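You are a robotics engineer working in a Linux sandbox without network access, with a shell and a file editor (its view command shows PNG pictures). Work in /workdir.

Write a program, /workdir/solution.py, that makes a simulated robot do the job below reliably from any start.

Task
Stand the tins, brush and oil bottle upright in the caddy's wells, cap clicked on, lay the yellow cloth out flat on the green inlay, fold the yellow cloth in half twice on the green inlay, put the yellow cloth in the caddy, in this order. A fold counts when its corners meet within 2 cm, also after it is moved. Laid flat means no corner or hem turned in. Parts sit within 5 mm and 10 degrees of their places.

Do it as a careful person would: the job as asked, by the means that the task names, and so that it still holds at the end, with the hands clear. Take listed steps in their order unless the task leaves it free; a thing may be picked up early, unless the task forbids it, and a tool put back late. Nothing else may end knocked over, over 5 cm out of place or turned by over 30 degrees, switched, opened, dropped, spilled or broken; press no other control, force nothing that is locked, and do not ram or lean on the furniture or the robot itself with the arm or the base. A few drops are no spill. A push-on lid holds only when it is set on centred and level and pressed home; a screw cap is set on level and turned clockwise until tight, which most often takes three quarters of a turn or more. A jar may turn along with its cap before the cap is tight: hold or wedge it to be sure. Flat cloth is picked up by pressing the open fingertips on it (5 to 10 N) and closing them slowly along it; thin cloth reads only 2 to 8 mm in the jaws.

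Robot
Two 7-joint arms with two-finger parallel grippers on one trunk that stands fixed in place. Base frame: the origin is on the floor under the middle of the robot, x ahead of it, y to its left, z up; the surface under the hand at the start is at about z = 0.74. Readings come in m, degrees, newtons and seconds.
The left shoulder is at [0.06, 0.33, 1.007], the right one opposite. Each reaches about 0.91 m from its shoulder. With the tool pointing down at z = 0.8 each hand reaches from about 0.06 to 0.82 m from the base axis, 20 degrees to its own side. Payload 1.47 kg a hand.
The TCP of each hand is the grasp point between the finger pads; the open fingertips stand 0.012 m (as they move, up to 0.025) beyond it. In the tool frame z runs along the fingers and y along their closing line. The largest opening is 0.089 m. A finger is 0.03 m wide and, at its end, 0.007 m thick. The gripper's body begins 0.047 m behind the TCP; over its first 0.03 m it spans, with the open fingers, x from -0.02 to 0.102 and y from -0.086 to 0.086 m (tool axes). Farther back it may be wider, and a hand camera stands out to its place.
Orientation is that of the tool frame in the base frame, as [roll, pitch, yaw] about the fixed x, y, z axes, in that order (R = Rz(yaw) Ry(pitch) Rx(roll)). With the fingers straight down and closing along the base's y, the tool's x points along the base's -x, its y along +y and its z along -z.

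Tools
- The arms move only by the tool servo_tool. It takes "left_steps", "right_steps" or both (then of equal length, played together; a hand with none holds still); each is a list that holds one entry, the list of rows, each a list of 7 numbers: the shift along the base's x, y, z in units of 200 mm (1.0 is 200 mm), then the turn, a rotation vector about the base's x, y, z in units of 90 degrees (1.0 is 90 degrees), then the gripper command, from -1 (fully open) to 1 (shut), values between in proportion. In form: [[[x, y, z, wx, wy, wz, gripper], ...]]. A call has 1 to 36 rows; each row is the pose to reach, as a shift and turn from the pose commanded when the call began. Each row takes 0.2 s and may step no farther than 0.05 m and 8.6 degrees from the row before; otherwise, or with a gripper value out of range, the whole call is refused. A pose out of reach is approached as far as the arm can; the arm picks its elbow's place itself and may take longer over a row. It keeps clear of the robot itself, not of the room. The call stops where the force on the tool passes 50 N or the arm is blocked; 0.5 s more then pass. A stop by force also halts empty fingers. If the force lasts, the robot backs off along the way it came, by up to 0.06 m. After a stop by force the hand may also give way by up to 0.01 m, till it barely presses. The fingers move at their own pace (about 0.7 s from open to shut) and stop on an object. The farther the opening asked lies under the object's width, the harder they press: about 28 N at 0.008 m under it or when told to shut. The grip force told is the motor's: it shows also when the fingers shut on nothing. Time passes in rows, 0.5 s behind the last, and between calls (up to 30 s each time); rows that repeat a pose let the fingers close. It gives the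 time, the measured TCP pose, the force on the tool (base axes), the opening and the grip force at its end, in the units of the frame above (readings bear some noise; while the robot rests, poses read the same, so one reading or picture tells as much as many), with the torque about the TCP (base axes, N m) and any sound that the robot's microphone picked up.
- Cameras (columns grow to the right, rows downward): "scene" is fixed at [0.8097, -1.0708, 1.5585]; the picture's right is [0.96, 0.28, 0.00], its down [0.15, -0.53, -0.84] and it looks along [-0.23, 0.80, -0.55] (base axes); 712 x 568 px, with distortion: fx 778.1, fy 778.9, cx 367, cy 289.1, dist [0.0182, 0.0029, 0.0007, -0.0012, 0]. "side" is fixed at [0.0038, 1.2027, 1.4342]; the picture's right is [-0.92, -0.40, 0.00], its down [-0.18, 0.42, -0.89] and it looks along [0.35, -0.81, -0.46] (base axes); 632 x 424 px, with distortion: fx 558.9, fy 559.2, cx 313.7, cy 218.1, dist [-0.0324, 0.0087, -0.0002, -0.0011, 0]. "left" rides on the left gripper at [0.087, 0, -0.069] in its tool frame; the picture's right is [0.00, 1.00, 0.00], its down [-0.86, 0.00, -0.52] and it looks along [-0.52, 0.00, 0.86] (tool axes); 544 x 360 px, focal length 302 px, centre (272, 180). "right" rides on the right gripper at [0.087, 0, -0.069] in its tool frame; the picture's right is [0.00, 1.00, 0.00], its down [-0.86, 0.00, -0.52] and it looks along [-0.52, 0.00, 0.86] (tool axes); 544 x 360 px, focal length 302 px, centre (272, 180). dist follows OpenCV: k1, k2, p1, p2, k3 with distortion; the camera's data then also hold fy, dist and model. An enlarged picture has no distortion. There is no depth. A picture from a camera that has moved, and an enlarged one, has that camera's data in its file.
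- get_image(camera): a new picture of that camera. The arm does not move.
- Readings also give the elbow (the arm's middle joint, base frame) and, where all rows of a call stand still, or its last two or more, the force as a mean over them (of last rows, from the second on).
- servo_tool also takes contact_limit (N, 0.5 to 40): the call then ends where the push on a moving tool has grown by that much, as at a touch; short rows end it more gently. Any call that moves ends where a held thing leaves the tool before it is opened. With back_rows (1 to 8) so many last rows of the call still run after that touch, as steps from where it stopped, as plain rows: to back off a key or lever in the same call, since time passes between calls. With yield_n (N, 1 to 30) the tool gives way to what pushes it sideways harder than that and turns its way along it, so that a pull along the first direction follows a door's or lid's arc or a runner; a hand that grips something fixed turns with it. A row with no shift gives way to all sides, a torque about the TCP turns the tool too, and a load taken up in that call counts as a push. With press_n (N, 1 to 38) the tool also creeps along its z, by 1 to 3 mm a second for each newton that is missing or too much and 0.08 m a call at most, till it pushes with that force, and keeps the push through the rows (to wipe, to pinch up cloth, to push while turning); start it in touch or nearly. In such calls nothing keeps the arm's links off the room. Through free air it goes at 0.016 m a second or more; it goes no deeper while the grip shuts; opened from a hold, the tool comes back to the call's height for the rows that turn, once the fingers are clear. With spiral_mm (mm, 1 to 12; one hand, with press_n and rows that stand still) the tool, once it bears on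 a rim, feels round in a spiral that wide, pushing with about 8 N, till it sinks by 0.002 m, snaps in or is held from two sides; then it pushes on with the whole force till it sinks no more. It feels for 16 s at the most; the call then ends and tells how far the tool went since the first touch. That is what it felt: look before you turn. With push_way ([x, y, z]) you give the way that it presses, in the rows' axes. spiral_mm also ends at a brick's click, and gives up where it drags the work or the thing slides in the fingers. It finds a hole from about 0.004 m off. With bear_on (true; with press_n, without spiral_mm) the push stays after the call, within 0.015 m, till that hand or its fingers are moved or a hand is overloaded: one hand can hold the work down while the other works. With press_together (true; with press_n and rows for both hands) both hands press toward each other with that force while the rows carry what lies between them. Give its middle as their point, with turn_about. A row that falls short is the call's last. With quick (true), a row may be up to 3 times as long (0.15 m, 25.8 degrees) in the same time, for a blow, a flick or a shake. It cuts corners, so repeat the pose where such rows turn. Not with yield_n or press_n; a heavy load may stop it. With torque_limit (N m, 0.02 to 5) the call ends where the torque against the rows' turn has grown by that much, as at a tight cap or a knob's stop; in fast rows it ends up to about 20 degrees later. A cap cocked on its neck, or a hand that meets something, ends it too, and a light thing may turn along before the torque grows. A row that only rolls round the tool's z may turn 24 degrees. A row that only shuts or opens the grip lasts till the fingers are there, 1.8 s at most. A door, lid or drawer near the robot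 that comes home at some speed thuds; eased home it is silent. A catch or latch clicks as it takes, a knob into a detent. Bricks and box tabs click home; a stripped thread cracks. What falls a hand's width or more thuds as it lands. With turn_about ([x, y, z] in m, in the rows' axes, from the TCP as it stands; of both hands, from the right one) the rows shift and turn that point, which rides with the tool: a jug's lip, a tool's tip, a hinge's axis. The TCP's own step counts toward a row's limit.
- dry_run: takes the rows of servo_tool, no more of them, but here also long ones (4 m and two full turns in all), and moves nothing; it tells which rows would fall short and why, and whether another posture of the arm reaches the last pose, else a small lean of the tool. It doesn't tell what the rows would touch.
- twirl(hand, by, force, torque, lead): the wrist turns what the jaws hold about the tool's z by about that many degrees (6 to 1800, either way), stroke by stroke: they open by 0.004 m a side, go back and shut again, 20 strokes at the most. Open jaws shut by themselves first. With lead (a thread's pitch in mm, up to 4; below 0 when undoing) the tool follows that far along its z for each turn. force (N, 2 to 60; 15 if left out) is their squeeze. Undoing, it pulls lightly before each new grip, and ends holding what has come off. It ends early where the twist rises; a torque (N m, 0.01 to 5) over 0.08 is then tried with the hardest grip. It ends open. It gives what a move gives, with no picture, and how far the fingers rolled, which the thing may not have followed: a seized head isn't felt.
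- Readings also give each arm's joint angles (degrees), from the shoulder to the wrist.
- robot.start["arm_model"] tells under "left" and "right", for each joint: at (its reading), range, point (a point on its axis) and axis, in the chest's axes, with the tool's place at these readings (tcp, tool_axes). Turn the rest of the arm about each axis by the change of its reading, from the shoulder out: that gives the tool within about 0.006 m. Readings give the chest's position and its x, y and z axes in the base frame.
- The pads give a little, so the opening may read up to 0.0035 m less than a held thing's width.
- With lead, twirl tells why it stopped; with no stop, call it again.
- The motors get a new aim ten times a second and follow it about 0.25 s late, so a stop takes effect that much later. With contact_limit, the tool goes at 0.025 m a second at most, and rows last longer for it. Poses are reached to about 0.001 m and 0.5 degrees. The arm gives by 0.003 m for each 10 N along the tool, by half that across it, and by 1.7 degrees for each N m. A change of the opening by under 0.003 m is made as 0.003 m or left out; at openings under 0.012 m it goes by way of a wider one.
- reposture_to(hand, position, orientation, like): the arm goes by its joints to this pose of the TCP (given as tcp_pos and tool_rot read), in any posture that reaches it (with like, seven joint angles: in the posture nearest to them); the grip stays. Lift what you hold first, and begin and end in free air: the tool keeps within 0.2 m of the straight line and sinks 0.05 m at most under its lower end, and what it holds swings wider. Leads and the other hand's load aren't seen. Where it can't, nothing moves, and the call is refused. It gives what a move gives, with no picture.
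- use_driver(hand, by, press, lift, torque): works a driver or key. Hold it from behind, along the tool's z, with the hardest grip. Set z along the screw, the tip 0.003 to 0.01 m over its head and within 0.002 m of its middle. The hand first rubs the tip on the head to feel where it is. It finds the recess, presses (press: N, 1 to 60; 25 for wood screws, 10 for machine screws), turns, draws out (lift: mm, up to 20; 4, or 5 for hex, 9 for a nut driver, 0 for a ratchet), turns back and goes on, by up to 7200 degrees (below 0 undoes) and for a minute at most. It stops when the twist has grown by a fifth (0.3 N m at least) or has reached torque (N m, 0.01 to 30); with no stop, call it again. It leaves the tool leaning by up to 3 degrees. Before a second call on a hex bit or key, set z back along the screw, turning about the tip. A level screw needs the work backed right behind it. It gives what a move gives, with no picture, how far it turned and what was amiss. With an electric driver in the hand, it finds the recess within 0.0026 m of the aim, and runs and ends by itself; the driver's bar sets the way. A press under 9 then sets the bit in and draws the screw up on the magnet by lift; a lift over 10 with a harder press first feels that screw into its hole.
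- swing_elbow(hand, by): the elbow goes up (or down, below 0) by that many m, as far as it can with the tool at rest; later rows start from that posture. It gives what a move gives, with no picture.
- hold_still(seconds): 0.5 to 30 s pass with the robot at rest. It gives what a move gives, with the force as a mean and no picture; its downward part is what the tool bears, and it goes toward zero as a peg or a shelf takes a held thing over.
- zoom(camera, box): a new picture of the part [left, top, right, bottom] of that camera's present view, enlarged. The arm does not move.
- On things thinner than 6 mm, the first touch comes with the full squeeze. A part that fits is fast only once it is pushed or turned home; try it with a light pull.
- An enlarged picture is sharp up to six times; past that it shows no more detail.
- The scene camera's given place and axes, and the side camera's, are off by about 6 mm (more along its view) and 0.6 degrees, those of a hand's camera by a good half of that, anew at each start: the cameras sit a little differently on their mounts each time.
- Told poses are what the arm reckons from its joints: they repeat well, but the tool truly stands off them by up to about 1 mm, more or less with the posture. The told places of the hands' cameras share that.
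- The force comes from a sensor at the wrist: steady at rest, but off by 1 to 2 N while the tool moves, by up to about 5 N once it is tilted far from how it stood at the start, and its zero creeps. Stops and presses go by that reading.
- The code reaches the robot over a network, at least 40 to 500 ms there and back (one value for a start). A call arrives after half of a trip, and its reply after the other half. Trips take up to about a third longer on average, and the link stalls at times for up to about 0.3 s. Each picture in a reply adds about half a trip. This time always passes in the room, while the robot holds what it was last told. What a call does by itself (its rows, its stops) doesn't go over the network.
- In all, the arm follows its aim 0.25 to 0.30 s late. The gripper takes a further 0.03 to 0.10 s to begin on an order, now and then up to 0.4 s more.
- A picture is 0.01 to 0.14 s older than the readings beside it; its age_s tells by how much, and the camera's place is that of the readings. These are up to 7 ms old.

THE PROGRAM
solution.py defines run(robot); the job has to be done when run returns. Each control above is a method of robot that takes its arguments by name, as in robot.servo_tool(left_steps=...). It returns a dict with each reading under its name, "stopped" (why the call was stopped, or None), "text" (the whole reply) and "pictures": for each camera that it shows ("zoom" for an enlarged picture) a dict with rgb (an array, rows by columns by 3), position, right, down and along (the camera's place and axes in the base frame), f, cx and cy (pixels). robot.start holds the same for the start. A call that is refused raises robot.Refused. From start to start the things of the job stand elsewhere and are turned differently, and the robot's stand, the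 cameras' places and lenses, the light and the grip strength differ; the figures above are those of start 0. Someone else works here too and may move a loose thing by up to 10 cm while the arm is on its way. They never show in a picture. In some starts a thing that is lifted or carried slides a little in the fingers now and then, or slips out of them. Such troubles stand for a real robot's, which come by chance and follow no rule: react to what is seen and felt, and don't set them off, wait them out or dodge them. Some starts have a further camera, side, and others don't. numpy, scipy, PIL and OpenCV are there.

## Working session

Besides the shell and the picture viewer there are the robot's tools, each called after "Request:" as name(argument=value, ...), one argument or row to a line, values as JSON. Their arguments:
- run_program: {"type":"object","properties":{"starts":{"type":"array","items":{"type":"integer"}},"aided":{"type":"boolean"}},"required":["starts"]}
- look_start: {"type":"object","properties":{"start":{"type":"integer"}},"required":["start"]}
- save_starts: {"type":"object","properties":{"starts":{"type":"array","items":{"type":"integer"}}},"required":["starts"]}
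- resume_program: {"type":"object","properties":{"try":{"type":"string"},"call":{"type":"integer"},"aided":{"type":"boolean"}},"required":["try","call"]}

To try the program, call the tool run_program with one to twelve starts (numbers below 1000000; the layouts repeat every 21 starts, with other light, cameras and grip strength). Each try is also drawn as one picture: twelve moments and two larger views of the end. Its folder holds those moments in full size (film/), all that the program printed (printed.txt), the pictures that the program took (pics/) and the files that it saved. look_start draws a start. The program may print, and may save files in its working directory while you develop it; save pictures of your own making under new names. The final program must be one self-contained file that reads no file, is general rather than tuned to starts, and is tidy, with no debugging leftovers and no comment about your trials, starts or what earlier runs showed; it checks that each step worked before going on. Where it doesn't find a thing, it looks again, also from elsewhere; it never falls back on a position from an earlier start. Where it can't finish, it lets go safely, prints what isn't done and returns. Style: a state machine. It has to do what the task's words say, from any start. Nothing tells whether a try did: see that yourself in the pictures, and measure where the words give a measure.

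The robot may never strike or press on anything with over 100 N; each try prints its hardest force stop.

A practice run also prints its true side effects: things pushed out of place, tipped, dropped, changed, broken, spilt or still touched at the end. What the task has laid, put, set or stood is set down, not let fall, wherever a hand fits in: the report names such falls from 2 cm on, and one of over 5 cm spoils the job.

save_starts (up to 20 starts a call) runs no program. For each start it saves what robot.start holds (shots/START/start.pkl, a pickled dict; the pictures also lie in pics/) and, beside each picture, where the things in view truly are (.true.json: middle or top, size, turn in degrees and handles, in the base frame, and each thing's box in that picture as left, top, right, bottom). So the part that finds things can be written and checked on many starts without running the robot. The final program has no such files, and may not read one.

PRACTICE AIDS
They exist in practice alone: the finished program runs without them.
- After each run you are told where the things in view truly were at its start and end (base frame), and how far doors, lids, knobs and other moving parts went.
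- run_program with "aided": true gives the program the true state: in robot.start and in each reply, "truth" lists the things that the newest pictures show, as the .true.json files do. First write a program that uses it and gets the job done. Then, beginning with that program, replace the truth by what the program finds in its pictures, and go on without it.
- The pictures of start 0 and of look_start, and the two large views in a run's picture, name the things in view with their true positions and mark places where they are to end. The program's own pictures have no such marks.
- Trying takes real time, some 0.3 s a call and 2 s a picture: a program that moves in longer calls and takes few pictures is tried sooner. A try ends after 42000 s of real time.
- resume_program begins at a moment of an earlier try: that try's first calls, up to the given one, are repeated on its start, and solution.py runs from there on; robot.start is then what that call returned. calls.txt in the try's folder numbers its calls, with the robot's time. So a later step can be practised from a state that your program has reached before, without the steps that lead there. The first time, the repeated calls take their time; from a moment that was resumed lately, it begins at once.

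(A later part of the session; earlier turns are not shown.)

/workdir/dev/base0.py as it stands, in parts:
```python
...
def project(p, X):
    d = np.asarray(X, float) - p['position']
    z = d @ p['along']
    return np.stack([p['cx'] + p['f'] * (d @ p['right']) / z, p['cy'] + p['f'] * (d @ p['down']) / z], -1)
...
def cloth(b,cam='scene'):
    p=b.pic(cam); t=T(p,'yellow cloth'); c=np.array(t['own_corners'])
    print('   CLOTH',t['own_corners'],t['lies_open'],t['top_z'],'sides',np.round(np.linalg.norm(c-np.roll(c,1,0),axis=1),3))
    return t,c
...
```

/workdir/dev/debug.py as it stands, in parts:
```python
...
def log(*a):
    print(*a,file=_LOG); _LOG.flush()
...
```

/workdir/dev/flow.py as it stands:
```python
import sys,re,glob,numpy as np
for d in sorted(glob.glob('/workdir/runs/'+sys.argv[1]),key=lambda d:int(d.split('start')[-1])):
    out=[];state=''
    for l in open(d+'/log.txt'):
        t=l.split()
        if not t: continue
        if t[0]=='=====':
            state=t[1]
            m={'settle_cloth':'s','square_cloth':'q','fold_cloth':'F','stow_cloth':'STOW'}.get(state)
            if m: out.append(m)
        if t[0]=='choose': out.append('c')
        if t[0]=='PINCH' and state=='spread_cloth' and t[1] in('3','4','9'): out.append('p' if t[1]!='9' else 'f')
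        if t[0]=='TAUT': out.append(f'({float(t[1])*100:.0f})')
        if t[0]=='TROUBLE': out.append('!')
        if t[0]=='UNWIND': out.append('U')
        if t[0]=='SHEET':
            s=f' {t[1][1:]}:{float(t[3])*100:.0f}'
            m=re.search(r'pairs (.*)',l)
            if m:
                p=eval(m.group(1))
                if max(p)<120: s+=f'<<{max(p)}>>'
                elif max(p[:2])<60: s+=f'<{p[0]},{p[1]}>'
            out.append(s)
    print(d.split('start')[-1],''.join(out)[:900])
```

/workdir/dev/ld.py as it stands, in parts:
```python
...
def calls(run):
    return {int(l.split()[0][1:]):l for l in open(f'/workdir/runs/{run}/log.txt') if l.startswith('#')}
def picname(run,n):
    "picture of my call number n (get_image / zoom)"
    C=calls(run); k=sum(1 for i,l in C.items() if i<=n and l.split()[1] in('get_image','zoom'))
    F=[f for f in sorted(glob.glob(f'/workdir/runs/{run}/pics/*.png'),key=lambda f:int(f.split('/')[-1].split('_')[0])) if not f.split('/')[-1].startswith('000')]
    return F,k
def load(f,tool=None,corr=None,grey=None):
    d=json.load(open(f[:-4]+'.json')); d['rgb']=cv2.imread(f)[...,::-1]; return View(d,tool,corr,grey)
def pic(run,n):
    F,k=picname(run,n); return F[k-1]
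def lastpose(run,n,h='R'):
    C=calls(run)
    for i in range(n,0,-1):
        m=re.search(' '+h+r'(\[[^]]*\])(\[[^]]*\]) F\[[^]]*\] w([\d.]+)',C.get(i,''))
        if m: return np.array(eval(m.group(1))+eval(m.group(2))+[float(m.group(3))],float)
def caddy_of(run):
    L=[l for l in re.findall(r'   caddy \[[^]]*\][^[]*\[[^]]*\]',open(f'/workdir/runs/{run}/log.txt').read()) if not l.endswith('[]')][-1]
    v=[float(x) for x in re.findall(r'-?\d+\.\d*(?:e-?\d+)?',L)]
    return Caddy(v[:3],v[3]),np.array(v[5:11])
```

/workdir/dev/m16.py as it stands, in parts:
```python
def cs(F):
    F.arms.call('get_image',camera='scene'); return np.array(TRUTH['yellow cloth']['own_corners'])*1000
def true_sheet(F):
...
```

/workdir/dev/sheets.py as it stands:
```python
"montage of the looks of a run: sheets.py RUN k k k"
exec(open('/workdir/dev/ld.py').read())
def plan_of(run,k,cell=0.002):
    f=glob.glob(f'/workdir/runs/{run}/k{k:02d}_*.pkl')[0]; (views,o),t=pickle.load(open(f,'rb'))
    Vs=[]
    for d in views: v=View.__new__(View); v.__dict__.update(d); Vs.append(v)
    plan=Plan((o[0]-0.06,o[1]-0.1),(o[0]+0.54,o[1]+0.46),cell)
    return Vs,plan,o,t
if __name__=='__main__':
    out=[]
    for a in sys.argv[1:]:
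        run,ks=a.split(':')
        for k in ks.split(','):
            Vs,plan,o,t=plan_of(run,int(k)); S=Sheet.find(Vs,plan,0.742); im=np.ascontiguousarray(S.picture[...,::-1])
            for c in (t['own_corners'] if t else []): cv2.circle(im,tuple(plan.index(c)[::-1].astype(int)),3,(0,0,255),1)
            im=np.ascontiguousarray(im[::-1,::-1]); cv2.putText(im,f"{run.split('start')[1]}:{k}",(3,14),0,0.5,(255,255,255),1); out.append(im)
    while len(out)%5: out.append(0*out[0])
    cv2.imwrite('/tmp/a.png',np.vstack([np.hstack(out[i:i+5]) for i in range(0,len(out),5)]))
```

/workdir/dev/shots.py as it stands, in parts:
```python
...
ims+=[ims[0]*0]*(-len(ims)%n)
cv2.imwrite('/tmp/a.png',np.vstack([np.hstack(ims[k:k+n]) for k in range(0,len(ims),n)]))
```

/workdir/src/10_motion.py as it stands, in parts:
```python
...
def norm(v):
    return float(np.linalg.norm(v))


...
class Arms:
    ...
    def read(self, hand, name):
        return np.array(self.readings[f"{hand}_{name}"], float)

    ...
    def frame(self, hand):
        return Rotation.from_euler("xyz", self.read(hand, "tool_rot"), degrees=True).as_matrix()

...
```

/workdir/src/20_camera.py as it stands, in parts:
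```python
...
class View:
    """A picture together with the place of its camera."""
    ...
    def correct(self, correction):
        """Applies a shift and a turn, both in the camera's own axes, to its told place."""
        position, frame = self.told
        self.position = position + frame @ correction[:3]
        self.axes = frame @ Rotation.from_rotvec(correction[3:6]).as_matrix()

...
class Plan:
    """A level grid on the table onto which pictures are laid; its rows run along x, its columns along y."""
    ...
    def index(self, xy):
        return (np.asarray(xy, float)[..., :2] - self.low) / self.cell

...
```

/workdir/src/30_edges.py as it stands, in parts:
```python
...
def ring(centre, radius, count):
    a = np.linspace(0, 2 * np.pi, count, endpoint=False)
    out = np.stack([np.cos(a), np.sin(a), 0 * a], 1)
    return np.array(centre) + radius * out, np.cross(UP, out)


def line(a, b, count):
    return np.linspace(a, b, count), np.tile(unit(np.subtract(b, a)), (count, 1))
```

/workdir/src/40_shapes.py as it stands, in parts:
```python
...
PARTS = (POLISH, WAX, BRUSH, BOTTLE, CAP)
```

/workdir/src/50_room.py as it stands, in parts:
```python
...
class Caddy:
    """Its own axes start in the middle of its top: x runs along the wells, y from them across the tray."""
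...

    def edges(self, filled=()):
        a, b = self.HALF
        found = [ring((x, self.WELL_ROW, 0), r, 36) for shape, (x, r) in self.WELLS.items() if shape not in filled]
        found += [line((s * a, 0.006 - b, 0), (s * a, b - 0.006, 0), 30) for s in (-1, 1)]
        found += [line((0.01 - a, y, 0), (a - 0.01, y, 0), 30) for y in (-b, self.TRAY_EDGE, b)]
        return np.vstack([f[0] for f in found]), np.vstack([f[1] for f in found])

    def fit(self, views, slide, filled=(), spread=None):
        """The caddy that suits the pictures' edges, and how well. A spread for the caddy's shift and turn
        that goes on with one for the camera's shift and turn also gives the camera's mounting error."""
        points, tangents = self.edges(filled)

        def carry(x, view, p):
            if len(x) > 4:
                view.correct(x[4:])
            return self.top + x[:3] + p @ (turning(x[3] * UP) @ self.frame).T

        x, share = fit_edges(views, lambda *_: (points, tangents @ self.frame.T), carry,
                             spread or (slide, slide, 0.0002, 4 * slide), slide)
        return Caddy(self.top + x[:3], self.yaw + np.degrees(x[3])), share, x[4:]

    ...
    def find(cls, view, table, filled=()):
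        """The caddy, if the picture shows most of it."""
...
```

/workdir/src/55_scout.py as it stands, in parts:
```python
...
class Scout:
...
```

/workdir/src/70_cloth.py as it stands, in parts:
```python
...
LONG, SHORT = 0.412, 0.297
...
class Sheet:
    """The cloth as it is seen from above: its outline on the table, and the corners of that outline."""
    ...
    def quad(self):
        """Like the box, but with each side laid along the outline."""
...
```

```bash
cd /workdir; cat > dev/cal.py <<'EOF'
exec(open('/workdir/dev/ld.py').read())
def left_views(run):
    L=open(f'/workdir/runs/{run}/log.txt').read().split('\n')
    i=next(k for k,l in enumerate(L) if l.startswith('   left '))
    ns=[int(l.split()[0][1:]) for l in L[:i] if l.startswith('#') and 'get_image' in l and "'left'" in l][-2:]
    return [load(pic(run,n),lastpose(run,n,'L')) for n in ns]
def flat_looks(run):
    out=[]
    for f in sorted(glob.glob(f'/workdir/runs/{run}/k*_look.pkl')):
        (views,o),t=pickle.load(open(f,'rb'))
        if t and t['lies_open']>0.97:
            Vs=[]
            for d in views: v=View.__new__(View); v.__dict__.update(d); Vs.append(v)
            out.append((Vs,o,t))
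    return out
def judge(run,corr):
    r=[]
    for Vs,o,t in flat_looks(run)[:3]:
        for v in Vs: v.correct(corr)
        S=Sheet.find(Vs,Plan((o[0]-0.1,o[1]-0.3),(o[0]+0.62,o[1]+0.6),0.001),0.742)
        c=np.array(t['own_corners'])[:,:2]
        r.append([S.area/LONG/SHORT,t['lies_open'],*(1000*(S.quad.mean(0)-c.mean(0)))])
    return np.round(np.mean(r,0),3) if r else None
if __name__=='__main__':
    ims=[]
    for s in (13,20,21,26,4,7):
        run=f'061_start{s}'; caddy,_=caddy_of(run); Vs=left_views(run)
        _,share,corr=caddy.fit(Vs,0.014,list(PARTS),(0.0002,)*4+Scout.MOUNTING)
        print(s,round(share,2),(corr*1000).round(1),judge(run,corr))
        row=[]
        for v in Vs:
            im=cv2.resize(v.rgb[...,::-1].copy(),None,fx=1.5,fy=1.5); p,_=caddy.edges(list(PARTS))
            for u in v.project(caddy.top+p@caddy.frame.T): cv2.circle(im,tuple(((u+0.5)*1.5).astype(int)),1,(0,0,255),-1)
            row.append(im)
        ims.append(np.hstack(row))
    cv2.imwrite('/tmp/a.png',np.vstack(ims[:3]))
EOF
python3 dev/cal.py
```

```text
13 0.79 [ 1.  -1.8 -3.   1.9  1.2 -3.1] [ 1.003  0.99   4.524 -2.723]
20 0.66 [-2.   3.2  0.6 -3.5 -1.6 -2.3] [1.032 0.997 0.391 5.48 ]
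21 0.67 [-1.5  0.7 -3.4 -0.5 -0.1  3. ] [1.018 0.99  3.072 6.582]
26 0.64 [-3.2 -1.4 -3.   3.  -3.2  5.6] [1.022 0.99  0.499 4.084]
4 0.77 [ 1.8  0.9 -6.8  1.2  5.2 -5.8] [ 0.984  0.98  -3.154 -2.483]
7 0.85 [ 3.3 -3.1 -4.2  1.5  0.7 -0.3] [ 1.001  0.987  2.88  -3.501]
```

View /tmp/a.png

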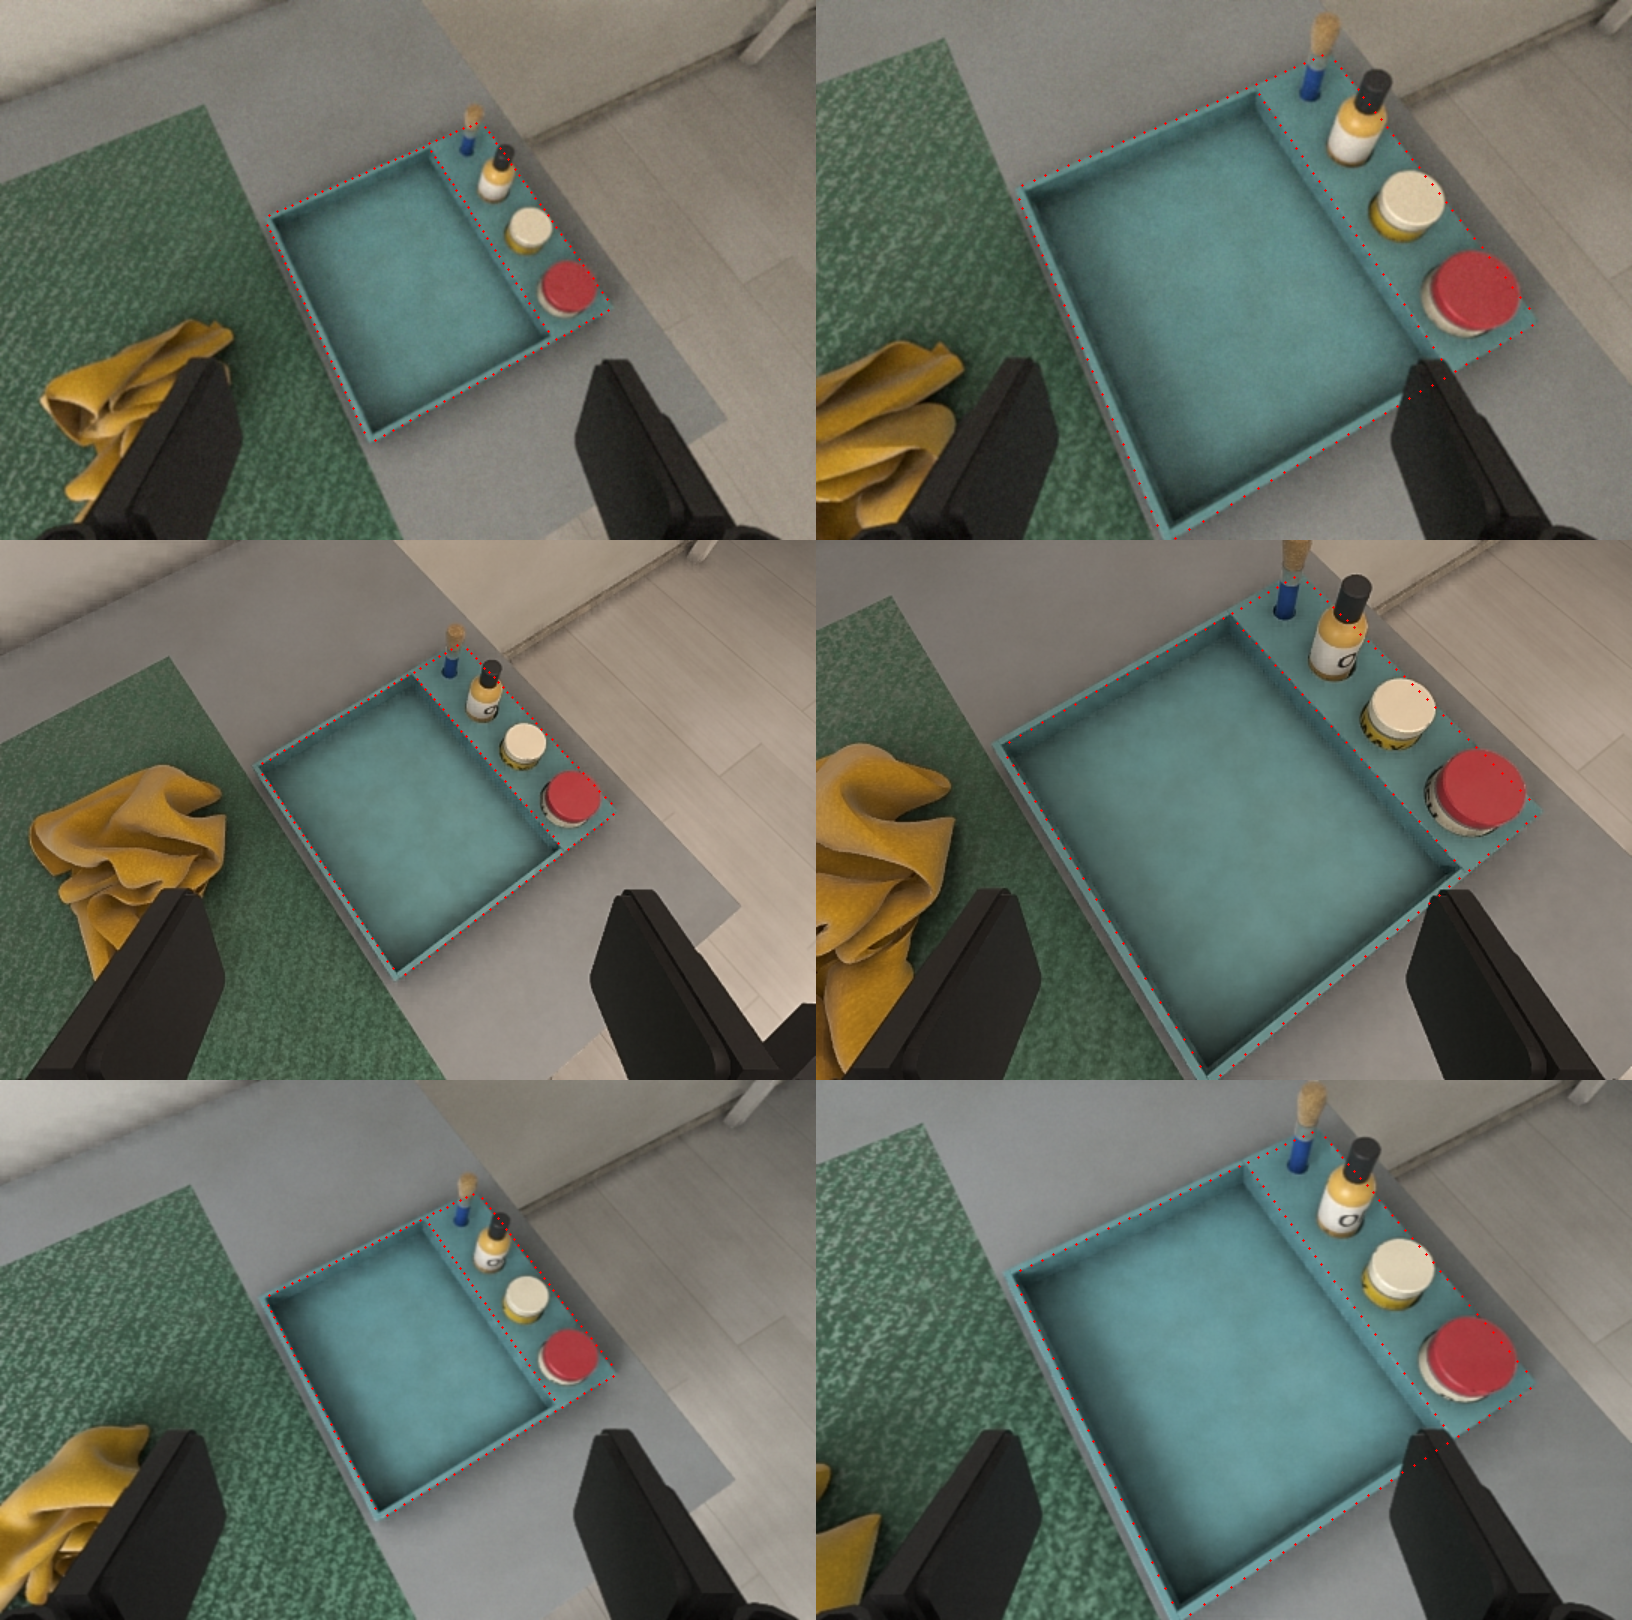

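```bash
cd /workdir; cat > dev/cal2.py <<'EOF'
exec(open('/workdir/dev/cal.py').read().split("if __name__")[0])
old=Caddy.edges
def new(self,filled=()):
    a,b=self.HALF; w=self.WALL
    p,t=old(self,filled)
    found=[line((s*(a-w),self.TRAY_EDGE+0.006,0),(s*(a-w),b-w-0.006,0),22) for s in (-1,1)]+[line((0.01-a,b-w,0),(a-0.01,b-w,0),30)]
    return np.vstack([p]+[f[0] for f in found]),np.vstack([t]+[f[1] for f in found])
for s in (13,14,18,20,21,22,26,4,6,7):
    run=f'061_start{s}'; caddy,_=caddy_of(run); Vs=left_views(run)
    for e in (old,new):
        Caddy.edges=e
        _,share,corr=caddy.fit(Vs,0.014,list(PARTS),(0.0002,)*4+Scout.MOUNTING)
        print(s,e.__name__,round(share,2),(corr*1000).round(1),judge(run,corr))
EOF
python3 dev/cal2.py
```

```text
13 edges 0.79 [ 1.  -1.8 -3.   1.9  1.2 -3.1] [ 1.003  0.99   4.524 -2.723]
13 new 0.86 [ 1.1 -2.  -3.2  1.6  0.5 -3.3] [ 1.004  0.99   4.512 -2.447]
14 edges 0.82 [-1.   1.2 -2.7  0.1 -1.7  1. ] [ 0.996  0.99   1.119 -2.568]
14 new 0.87 [-1.   1.5 -2.8  0.6 -2.1  1. ] [ 0.997  0.99   1.181 -2.38 ]
18 edges 0.81 [-0.4  0.8 -3.9 -3.   0.1  0.2] [ 0.997  0.98  -3.408 -1.262]
18 new 0.86 [-0.5  0.6 -4.  -3.5  0.   0. ] [ 0.997  0.98  -3.507 -1.092]
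20 edges 0.66 [-2.   3.2  0.6 -3.5 -1.6 -2.3] [1.032 0.997 0.391 5.48 ]
20 new 0.94 [ 0.4  3.7  8.2 -3.   1.3 -4.7] [ 1.003  0.997 -0.095  1.662]
21 edges 0.67 [-1.5  0.7 -3.4 -0.5 -0.1  3. ] [1.018 0.99  3.072 6.582]
21 new 0.85 [1.4 1.5 2.8 0.9 2.6 2.1] [0.994 0.99  2.407 1.817]
22 edges 0.73 [ 0.8 -0.7 -3.2  2.   2.4 -0.6] [ 0.992  0.983 -0.443 -1.327]
22 new 0.8 [ 1.3 -0.8 -4.1  1.5  0.6  0.1] [ 0.996  0.983 -0.48  -0.877]
26 edges 0.64 [-3.2 -1.4 -3.   3.  -3.2  5.6] [1.022 0.99  0.499 4.084]
26 new 0.89 [-1.  -1.3  3.7  2.8  1.2  5.3] [ 0.995  0.99  -0.34  -0.295]
4 edges 0.77 [ 1.8  0.9 -6.8  1.2  5.2 -5.8] [ 0.984  0.98  -3.154 -2.483]
4 new 0.83 [ 1.6  1.2 -7.5  1.8  5.5 -6.7] [ 0.987  0.98  -2.988 -2.466]
6 edges 0.83 [-3.   1.5 -0.9 -0.8  0.9 -1.4] [ 1.008  0.997 -3.044 -0.42 ]
6 new 0.89 [-3.5  1.8 -0.8 -0.2  1.8 -1.7] [ 1.008  0.997 -2.965 -0.346]
7 edges 0.85 [ 3.3 -3.1 -4.2  1.5  0.7 -0.3] [ 1.001  0.987  2.88  -3.501]
7 new 0.9 [ 3.7 -3.3 -4.5  1.3 -0.4  0.3] [ 1.002  0.987  3.045 -3.344]
```

```bash
cd /workdir; python3 - <<'EOF'
import re
p='src/50_room.py'; s=open(p).read()
old=s[s.index("    def edges(self, filled=()):"):s.index("    def fit(self, views")]
new='''    def edges(self, filled=()):
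        (a, b), w = self.HALF, self.WALL
        found = [ring((x, self.WELL_ROW, 0), r, 36) for shape, (x, r) in self.WELLS.items() if shape not in filled]
        found += [line((s * a, 0.006 - b, 0), (s * a, b - 0.006, 0), 30) for s in (-1, 1)]
        found += [line((s * (a - w), self.TRAY_EDGE + 0.006, 0), (s * (a - w), b - w - 0.006, 0), 22) for s in (-1, 1)]
        found += [line((0.01 - a, y, 0), (a - 0.01, y, 0), 30) for y in (-b, self.TRAY_EDGE, b - w, b)]
        return np.vstack([f[0] for f in found]), np.vstack([f[1] for f in found])

'''
open(p,'w').write(s.replace(old,new))
EOF
cat > dev/cal3.py <<'EOF'
exec(open('/workdir/dev/cal.py').read().split("if __name__")[0])
def looks(run):
    for f in sorted(glob.glob(f'/workdir/runs/{run}/k*_look.pkl')):
        (views,o),t=pickle.load(open(f,'rb'))
        Vs=[]
        for d in views: v=View.__new__(View); v.__dict__.update(d); Vs.append(v)
        if t and t['lies_open']>0.85: yield Vs,o,t
def offs(run,corr):
    E=[]
    for Vs,o,t in list(looks(run))[:6]:
        for v in Vs: v.correct(corr)
        S=Sheet.find(Vs,Plan((o[0]-0.1,o[1]-0.3),(o[0]+0.62,o[1]+0.6),0.001),0.742)
        c=np.array(t['own_corners'])
        for k in S.corners:
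            d=np.linalg.norm(c[:,:2]-k.tip,axis=1); j=d.argmin()
            if k.sharp>0.9 and d[j]<0.01 and c[j,2]<0.744: E.append([*(k.tip-c[j,:2]),*np.sign(k.tip-S.middle)])
    E=np.array(E); A=np.c_[np.ones(len(E)),E[:,2]],np.c_[np.ones(len(E)),E[:,3]]
    return len(E),[(1000*np.linalg.lstsq(A[i],E[:,i],rcond=None)[0]).round(1).tolist() for i in (0,1)]
def inlay_views(run):
    L=open(f'/workdir/runs/{run}/log.txt').read().split('\n')
    i=next(k for k,l in enumerate(L) if l.startswith('   inlay '))
    ns=[int(l.split()[0][1:]) for l in L[:i] if l.startswith('#') and 'get_image' in l and "'left'" in l][-1:]
    return [load(pic(run,n),lastpose(run,n,'L')) for n in ns]
if __name__=='__main__':
  for s in (13,14,18,20,21,22,26,4,6,7):
    run=f'061_start{s}'; caddy,_=caddy_of(run); Vs=left_views(run)
    tc=Caddy([*(np.round((caddy.top[:2]-(0.648,-0.22))/0.05)*0.05+(0.648,-0.22)),0.766],0)
    for c,V,tag in ((caddy,Vs,'2'),(caddy,Vs+inlay_views(run),'3'),(tc,Vs,'true2'),(tc,Vs+inlay_views(run),'true3')):
        _,share,corr=c.fit(V,0.014,list(PARTS),(0.0002,)*4+Scout.MOUNTING)
        print(s,tag,round(share,2),(corr*1000).round(1),offs(run,corr))
EOF
python3 dev/cal3.py
```

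```text
13 2 0.86 [ 1.1 -2.  -3.2  1.6  0.5 -3.3] (1, [[1.3, -1.3], [-0.6, -0.6]])
13 3 0.88 [ 1.1 -2.2 -3.2  0.8  0.6 -1.6] (1, [[1.4, -1.4], [-0.6, -0.6]])
13 true2 0.86 [ 0.4 -1.1 -3.1  1.1  0.2 -3.1] (1, [[0.7, -0.7], [-0.2, -0.2]])
13 true3 0.89 [ 0.5 -1.2 -3.1  0.8 -0.2 -3.1] (1, [[0.6, -0.6], [-0.1, -0.1]])
14 2 0.87 [-1.   1.5 -2.8  0.6 -2.1  1. ] (5, [[1.9, -0.2], [-1.3, -0.9]])
14 3 0.87 [-0.8  1.5 -2.7  0.5 -2.7  2.6] (5, [[2.1, 0.4], [-1.1, -0.9]])
14 true2 0.87 [-1.4  1.7 -3.6  0.4 -2.2  1.4] (5, [[2.0, 0.2], [-0.8, -0.5]])
14 true3 0.89 [-1.3  1.8 -3.4  0.5 -2.7  2.5] (5, [[1.8, 0.4], [-0.7, -0.8]])
18 2 0.86 [-0.5  0.6 -4.  -3.5  0.   0. ] (5, [[2.0, 0.2], [-0.9, -0.2]])
18 3 0.84 [-0.3  0.5 -3.8 -3.9 -0.7  0.8] (5, [[1.6, 0.1], [-0.9, -0.1]])
18 true2 0.86 [-0.1  0.5 -3.9 -3.4  0.5  1.8] (5, [[2.4, 0.0], [-1.8, 0.2]])
18 true3 0.85 [ 0.   0.4 -3.7 -3.8 -0.2  2.2] (5, [[2.1, -0.3], [-1.5, 0.2]])
20 2 0.94 [ 0.4  3.7  8.2 -3.   1.3 -4.7] (6, [[-0.4, -0.1], [0.0, 1.0]])
20 3 0.97 [ 0.9  3.3  8.3 -4.1 -0.5 -3.3] (6, [[-0.1, -0.4], [0.0, 0.8]])
20 true2 0.95 [-0.2  2.9  8.2 -2.6  1.6 -1.3] (6, [[1.2, 0.0], [0.3, 1.0]])
20 true3 0.96 [ 0.   2.8  8.3 -2.7  1.  -1.8] (6, [[1.3, -0.0], [0.4, 1.1]])
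21 2 0.85 [1.4 1.5 2.8 0.9 2.6 2.1] (13, [[1.0, -1.0], [0.4, 0.8]])
21 3 0.82 [1.2 1.6 2.7 1.3 3.2 2.5] (14, [[0.1, -2.0], [0.1, 0.9]])
21 true2 0.84 [1.7 1.6 2.4 0.8 2.4 0.4] (13, [[-0.4, -1.4], [0.0, 1.0]])
21 true3 0.81 [1.7 1.7 2.4 0.6 2.6 2.1] (12, [[0.1, -0.8], [-0.6, 1.5]])
22 2 0.8 [ 1.3 -0.8 -4.1  1.5  0.6  0.1] (8, [[0.5, -0.3], [-0.3, -0.3]])
22 3 0.79 [ 1.3 -0.3 -4.   3.4  0.3 -3.4] (10, [[1.3, -1.2], [0.9, -1.4]])
22 true2 0.79 [ 1.8 -0.6 -3.6  1.6 -0.  -3.9] (8, [[-0.1, -0.8], [0.7, -1.0]])
22 true3 0.8 [ 1.7 -0.4 -3.6  2.4  0.1 -5.4] (8, [[0.5, -1.4], [0.1, -0.4]])
26 2 0.89 [-1.  -1.3  3.7  2.8  1.2  5.3] (8, [[0.2, -0.2], [1.9, -0.7]])
26 3 0.89 [-1.3 -1.   3.7  3.8  2.   3.5] (8, [[0.4, -0.4], [1.8, -0.8]])
26 true2 0.88 [-0.4 -1.5  2.6  3.4  1.1  3.8] (9, [[0.4, -0.4], [1.2, -0.5]])
26 true3 0.89 [-0.5 -1.5  2.6  3.4  1.2  4.2] (8, [[0.4, -0.4], [1.2, -0.4]])
4 2 0.83 [ 1.6  1.2 -7.5  1.8  5.5 -6.7] (4, [[-3.2, -0.2], [-0.2, -0.3]])
4 3 0.85 [ 1.   1.1 -7.6  1.5  7.5 -6.9] (4, [[-4.1, -1.1], [-0.3, -0.9]])
4 true2 0.86 [ 1.4  0.1 -7.5  2.3  6.3 -3.3] (5, [[-1.0, -1.1], [-0.7, -0.2]])
4 true3 0.64 [ 4.1 -0.6 -6.4  1.5  2.7 -2.9] (4, [[-1.8, -0.6], [-1.8, -0.6]])
6 2 0.89 [-3.5  1.8 -0.8 -0.2  1.8 -1.7] (10, [[1.7, -0.3], [0.2, 0.9]])
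6 3 0.92 [-3.5  1.7 -0.8 -0.5  1.8 -2. ] (10, [[1.8, -0.3], [0.4, 0.9]])
6 true2 0.89 [-2.7  1.9 -0.2 -0.3  2.1 -2.3] (10, [[1.5, -0.5], [-0.6, 0.7]])
6 true3 0.91 [-2.6  1.8 -0.1 -0.9  1.5 -1.8] (9, [[1.3, -0.4], [-0.4, 0.9]])
7 2 0.9 [ 3.7 -3.3 -4.5  1.3 -0.4  0.3] (4, [[1.8, -0.2], [0.0, 0.0]])
7 3 0.84 [ 3.5 -3.6 -4.5 -0.3  0.1  6. ] (5, [[0.4, -1.2], [-0.3, -0.3]])
7 true2 0.91 [ 2.4 -2.9 -3.4  1.  -0.8  1.6] (4, [[0.9, -0.3], [1.0, 1.0]])
7 true3 0.92 [ 2.1 -3.1 -3.5  0.2  0.2  4.3] (4, [[-0.3, -1.5], [0.6, 0.6]])
```

```bash
cd /workdir; python3 dev/flow.py '061*'; cat dev/lh.py dev/crn.py; python3 dev/lh.py '061*' 1 | cut -c1-260
```

```text
4 U 0:25pp 1:19c(43) 2:44c(23) 3:55c(39) 4:88c(27) 5:97s 6:96c(28) 7:96c(27)U 8:97s 9:98q 10:98c(27) 11:97s 12:97q 13:98F 14:50<7,6>F 15:26<<24>>STOW 16:26<<16>>
6 U 0:19c(39) 1:59c(24) 2:75c(22) 3:89c(24) 4:89c(23) 5:90p 6:45c(25) 7:100s 8:100q 9:101F 10:52<11,11>F 11:27<<48>>p 12:41c(29)U 13:87c(38) 14:96c(27)U 15:93c(25) 16:96s 17:97c(26) 18:97s 19:97c(38) 20:78c(24) 21:96s 22:98c(37) 23:78c(23) 24:87c(24) 25:98s 26:99p 27:44c(31) 28:53c(22) 29:72c(21) 30:80c(35) 31:77c(36) 32:79p 33:44c(30) 34:60c(24)U 35:98s 36:99c(27) 37:97s 38:98c(25)
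7 UU 0:27c(41) 1:51c(24) 2:81c(40) 3:88c(27)U 4:88c(24) 5:99s 6:100c(26) 7:100s 8:100q 9:101q 10:101F 11:51<5,13>F 12:27<<22>>STOWU 13:26<<24>>
8 !!U!!!!!!!!
13 U 0:18c(21) 1:33c(29) 2:55c(33) 3:70c(38) 4:73c(25) 5:98s 6:98c(27)U 7:100s 8:100F 9:52<23,5>F 10:26<<18>>STOW 11:26<<27>>
14 U 0:21c(41) 1:50c(23) 2:72!U 3:72c(40)U 4:90c(26) 5:100s 6:100c(27) 7:100s 8:100c(25) 9:100s 10:100c(26)U 11:99s 12:99c(25) 13:99s 14:100c(27) 15:98s 16:99p 17:34c(36) 18:62c(29)U 19:52c(48) 20:48c(46)! 21:24c(31) 22:63c(48) 23:38c(24) 24:49c(48) 25:28c(26) 26:96c(27)U 27:99s 28:100q 29:100p 30:44c(19) 31:79c(26) 32:99s 33:99c(26) 34:100s 35:100q 36:101q 37:101q 38:101F 39:51<10,8>FU 40:27<<32>>p 41:56c(31) 42:81c(25) 43:91c(26)
16 !U!!!!!!!!!!!
18 UU 0:23c(36)! 1:31c(44) 2:62c(26) 3:90c(25) 4:91c(24) 5:89pp 6:36c(22) 7:54s 8:55c(26) 9:99s 10:100c(26) 11:90c(25) 12:100s 13:100c(26) 14:95c(26) 15:100s 16:100c(26) 17:94c(24) 18:99s 19:100c(27) 20:93c(24) 21:90Upp 22:38c(23) 23:80c(24) 24:86c(24) 25:89c(24) 26:84c(24) 27:89c(27) 28:90c(24) 29:89p 30:40c(16) 31:91c(26)U 32:88c(27)U 33:100s 34:100F 35:51<7,11>F 36:26<<17>>STOW 37:25<<20>> 38:27<<20>>p
20 !!!!U 0:26c(34)U 1:78c(25)U 2:96s 3:96c(27) 4:94c(27) 5:103s 6:103q 7:104F 8:53<12,6>F 9:29<<26>>pp 10:36c(26) 11:98s 12:100c(27) 13:103s 14:103c(27) 15:103s 16:103c(26) 17:101s 18:102c(26) 19:103s 20:103c(27) 21:102s 22:103c(26) 23:103s 24:103q 25:104F 26:53<15,13>FUU 27:28<<31>>ppp 28:43c(23) 29:51c(26) 30:64c(26) 31:68c(26) 32:77c(23)U 33:93c(24) 34:93c(24) 35:91p 36:29c(28) 37:84c(27) 38:101s 39:101c(27)U 40:97s 41:96c(28) 42:103s 43:103c(27) 44:93c(26) 45:101s 46:101c(26)
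21 UU 0:19c 1:22ppp 2:33c(43) 3:57ppp 4:36c(31) 5:86c(27) 6:102s 7:102c(27) 8:95c(28) 9:102s 10:102q 11:103q 12:103F 13:53<5,9>F 14:30c(18) 15:33c(18) 16:33c(18) 17:41c(37) 18:39c(43) 19:52c(28) 20:60c(48) 21:34c(41) 22:64c(24) 23:82c(20)U 24:82p 25:30c(38) 26:45c(25) 27:74c(26) 28:97s 29:97c(38) 30:76c 31:80c(22) 32:86c(27) 33:102s 34:102c(24)
22 U 0:22c(18) 1:43c(20)U 2:63c(20) 3:59c(46) 4:39c(22) 5:50c(27) 6:99s 7:99qU 8:100q 9:100q 10:100F 11:51<7,10>FUU 12:27<<20>>STOW 13:26<<22>>
26  0:23ppp 1:27c(37) 2:61c! 3:35c(35) 4:37c(29) 5:71c(27) 6:75c(34) 7:73c(30) 8:75pp! 9:43s 10:46c(30) 11:86c(28)U 12:103s 13:103F 14:53<4,4>F 15:30<<91>>c(19)U 16:35c(48) 17:46c(26) 18:90c(28) 19:103s 20:103q 21:103q 22:103q 23:103F 24:53<3,16>F 25:27<<33>>p 26:46c(28) 27:64c(28) 28:72c(22) 29:90c(26)U 30:88c(27) 31:103s 32:103c(26) 33:103s 34:103q 35:103q 36:103q! 37:103F 38:53<10,8>F 39:30<<103>>p 40:44c(25) 41:80c(37)U 42:85c(26)
"""folds and stows of whole runs"""
exec(open('/workdir/dev/lg.py').read().split('for pat in')[0])
want=sys.argv[2] if len(sys.argv)>2 else '12s'
for d in sorted(glob.glob('/workdir/runs/'+sys.argv[1]),key=lambda d:int(d.split('start')[-1])):
    on=None; last=''; nf=0
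    for l in open(d+'/log.txt').read().split('\n'):
        t=l.split()
        if not t: continue
        if t[0]=='=====' and t[1] in('fold_cloth','stow_cloth'):
            on='s' if t[1]=='stow_cloth' else ('1' if 'flat' in last else '2')
            if on not in want: on=None
            else: print('s'+d.split('start')[-1],'#'+t[-1],on,last)
        if t[0]=='SHEET' and ' c ' in l:
            c=np.array(eval(re.search(r' c (.*) pairs',l).group(1)))
            last=' '.join([t[1],''.join(t[4:10]),state(c)])
            if on: print('   ->',last); on=None
        if on and t[0] in('pinched','hung','straight','laid'):
            c=np.array(eval(l.split(t[0])[1].split('tips')[0])); m=np.array(eval(l.split('tips')[1]))[:,:2].astype(float)
            if t[0]=='pinched':
                u=m[0]-m[1]; u/=np.linalg.norm(u); n=np.array([u[1],-u[0]]); e=c[:,:2]-m[1]
                print('    pinched',w,'n',S(e@n),'u',S(e@u))
            else: print('   ',t[0],state(c).split(' ',1)[1])
        if t[0]=='PINCH': w=l.split('[[')[0].split(' ',5)[-1].replace(' ','').replace('0.00','')
"corner crops: crn.py RUN:k,k"
exec(open('/workdir/dev/sheets.py').read().split("if __name__")[0])
rows=[]
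for a in sys.argv[1:]:
    run,ks=a.split(':')
    for k in ks.split(','):
        Vs,plan,o,t=plan_of(run,int(k)); row=[]
        C=sorted(t['own_corners'],key=lambda c:(225+45-azimuth(np.array(c)-np.mean(t['own_corners'],0)))%360)
        for c in C:
            P=Plan(np.array(c[:2])-0.035,np.array(c[:2])+0.035,0.0004)
            V=next((v for v in Vs if v.shows(np.array([c]),4)[0]),Vs[0]); im=np.ascontiguousarray(P.lay(V,0.742)[0][...,::-1])
            cv2.circle(im,tuple(P.index(V.on_level(V.project(np.array(c)),0.742))[::-1].astype(int)),3,(0,0,255),1)
            im=np.ascontiguousarray(im[::-1,::-1]); cv2.putText(im,f"{run.split('start')[1]}:{k} z{(c[2]-0.741)*1000:.0f}",(3,14),0,0.45,(255,255,255),1); row.append(im[:174,:174])
        rows.append(np.hstack(row))
if len(rows)%2: rows.append(0*rows[0])
cv2.imwrite('/tmp/a.png',np.vstack([np.hstack(rows[i:i+2]) for i in range(0,len(rows),2)]))
s4 #484 1 k13 L[409,408]W[295,289] flat [[8,85,5],[35,379,0],[449,343,0],[423,52,0]] du 3
    pinched [25,25] n [-188,-185,190,190] u [-12,282,283,-11]
   -> k14 L[204,205]W[296,294] [25,57,6][25,352,0] pairs [3,2,-6] [4,4,0]
s6 #415 1 k9 L[413,415]W[298,296] flat [[61,-5,10],[17,285,0],[427,349,0],[470,57,0]] du 2
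    pinched [23,23] n [-183,-188,189,191] u [-19,275,281,-13]
   -> k10 L[209,209]W[300,300] [30,49,13][27,339,4] pairs [2,3,-10] [3,10,-3]
s7 #414 1 k10 L[418,413]W[296,296] flat [[430,51,14],[430,343,14],[26,350,7],[18,58,1]] du -1
    pinched [23,23] n [185,179,-186,-188] u [-13,278,276,-16]
   -> k11 L[208,207]W[299,299] [32,49,0][28,344,1] pairs [-2,4,2] [2,-2,13]
s13 #380 1 k8 L[413,414]W[298,291] flat [[439,56,2],[429,337,10],[39,369,2],[24,78,11]] du -23
    pinched [23,23] n [189,168,-185,-188] u [-13,267,280,-11]
   -> k9 L[210,208]W[300,300] [30,51,3][28,347,0] pairs [0,18,15] [-1,3,4]
s14 #1085 1 k38 L[414,414]W[297,296] flat [[67,3,2],[41,296,0],[452,336,0],[476,47,6]] du 7
    pinched [23,23] n [-186,-187,187,186] u [-18,275,280,-9]
   -> k39 L[209,208]W[301,298] [28,51,8][28,342,3] pairs [7,4,-6] [3,7,1]
s18 #1111 1 k34 L[417,411]W[298,294] flat [[427,48,13],[441,332,7],[39,366,10],[23,76,0]] du -10
    pinched [23,23] n [183,183,-182,-183] u [-19,266,277,-13]
   -> k35 L[209,205]W[301,301] [29,48,0][37,337,10] pairs [-1,7,1] [-7,8,4]
s20 #388 1 k7 L[418,420]W[302,299] flat [[444,51,12],[437,338,2],[23,334,0],[36,39,10]] du -6
    pinched [22,22] n [184,188,-189,-187] u [-20,268,278,-17]
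   -> k8 L[210,211]W[304,304] [29,43,0][29,336,3] pairs [-1,6,10] [-2,6,0]
s20 #795 1 k25 L[423,417]W[302,301] flat [[431,44,8],[463,323,6],[59,386,0],[24,92,10]] du -8
    pinched [22,22] n [187,181,-190,-186] u [-15,265,275,-20]
   -> k26 L[210,213]W[304,303] [32,44,0][36,331,9] pairs [3,-1,15] [-12,6,1]
s21 #514 1 k12 L[420,414]W[301,300] flat [[422,51,0],[427,337,10],[39,389,0],[7,96,0]] du -23
    pinched [23,23] n [190,165,-187,-189] u [-21,262,274,-21]
   -> k13 L[212,209]W[305,303] [29,43,0][33,338,0] pairs [-3,4,1] [-5,3,7]
s22 #408 1 k10 L[413,414]W[295,293] flat [[53,-6,0],[5,284,0],[414,350,0],[455,71,7]] du 8
    pinched [23,23] n [-186,-189,189,184] u [-19,274,277,-6]
   -> k11 L[208,207]W[299,301] [27,52,11][27,339,0] pairs [5,5,-2] [2,10,0]
s26 #548 1 k13 L[417,417]W[301,299] flat [[461,59,10],[421,344,3],[15,291,0],[52,-3,1]] du 3
    pinched [25,25] n [187,190,-186,-186] u [-17,272,274,-22]
   -> k14 L[212,210]W[302,306] [28,47,2][29,344,0] pairs [-4,0,2] [-3,-2,1]
s26 #758 1 k23 L[419,414]W[303,299] flat [[440,344,15],[481,55,15],[86,6,15],[49,293,0]] du -3
    pinched [25,25] n [167,177,-178,-188] u [269,-24,-33,258]
   -> k24 L[212,212]W[306,300] [24,333,0][40,35,0] pairs [0,-2,2] [-11,1,11]
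s26 #1078 1 k37 L[418,419]W[301,300] flat [[58,24,0],[48,320,0],[459,334,10],[465,45,1]] du 6
    pinched [25,25] n [-189,-187,182,182] u [-19,276,277,-10]
   -> k38 L[211,214]W[306,304] [25,46,7][24,340,4] pairs [8,5,-3] [5,5,-4]
```

```bash
cd /workdir; python3 dev/crn.py 061_start14:5,6,7,8,9,10,11,12,13,14 061_start7:5,6,7,8 061_start4:5,6,8,9
```

```text
(no output)
```

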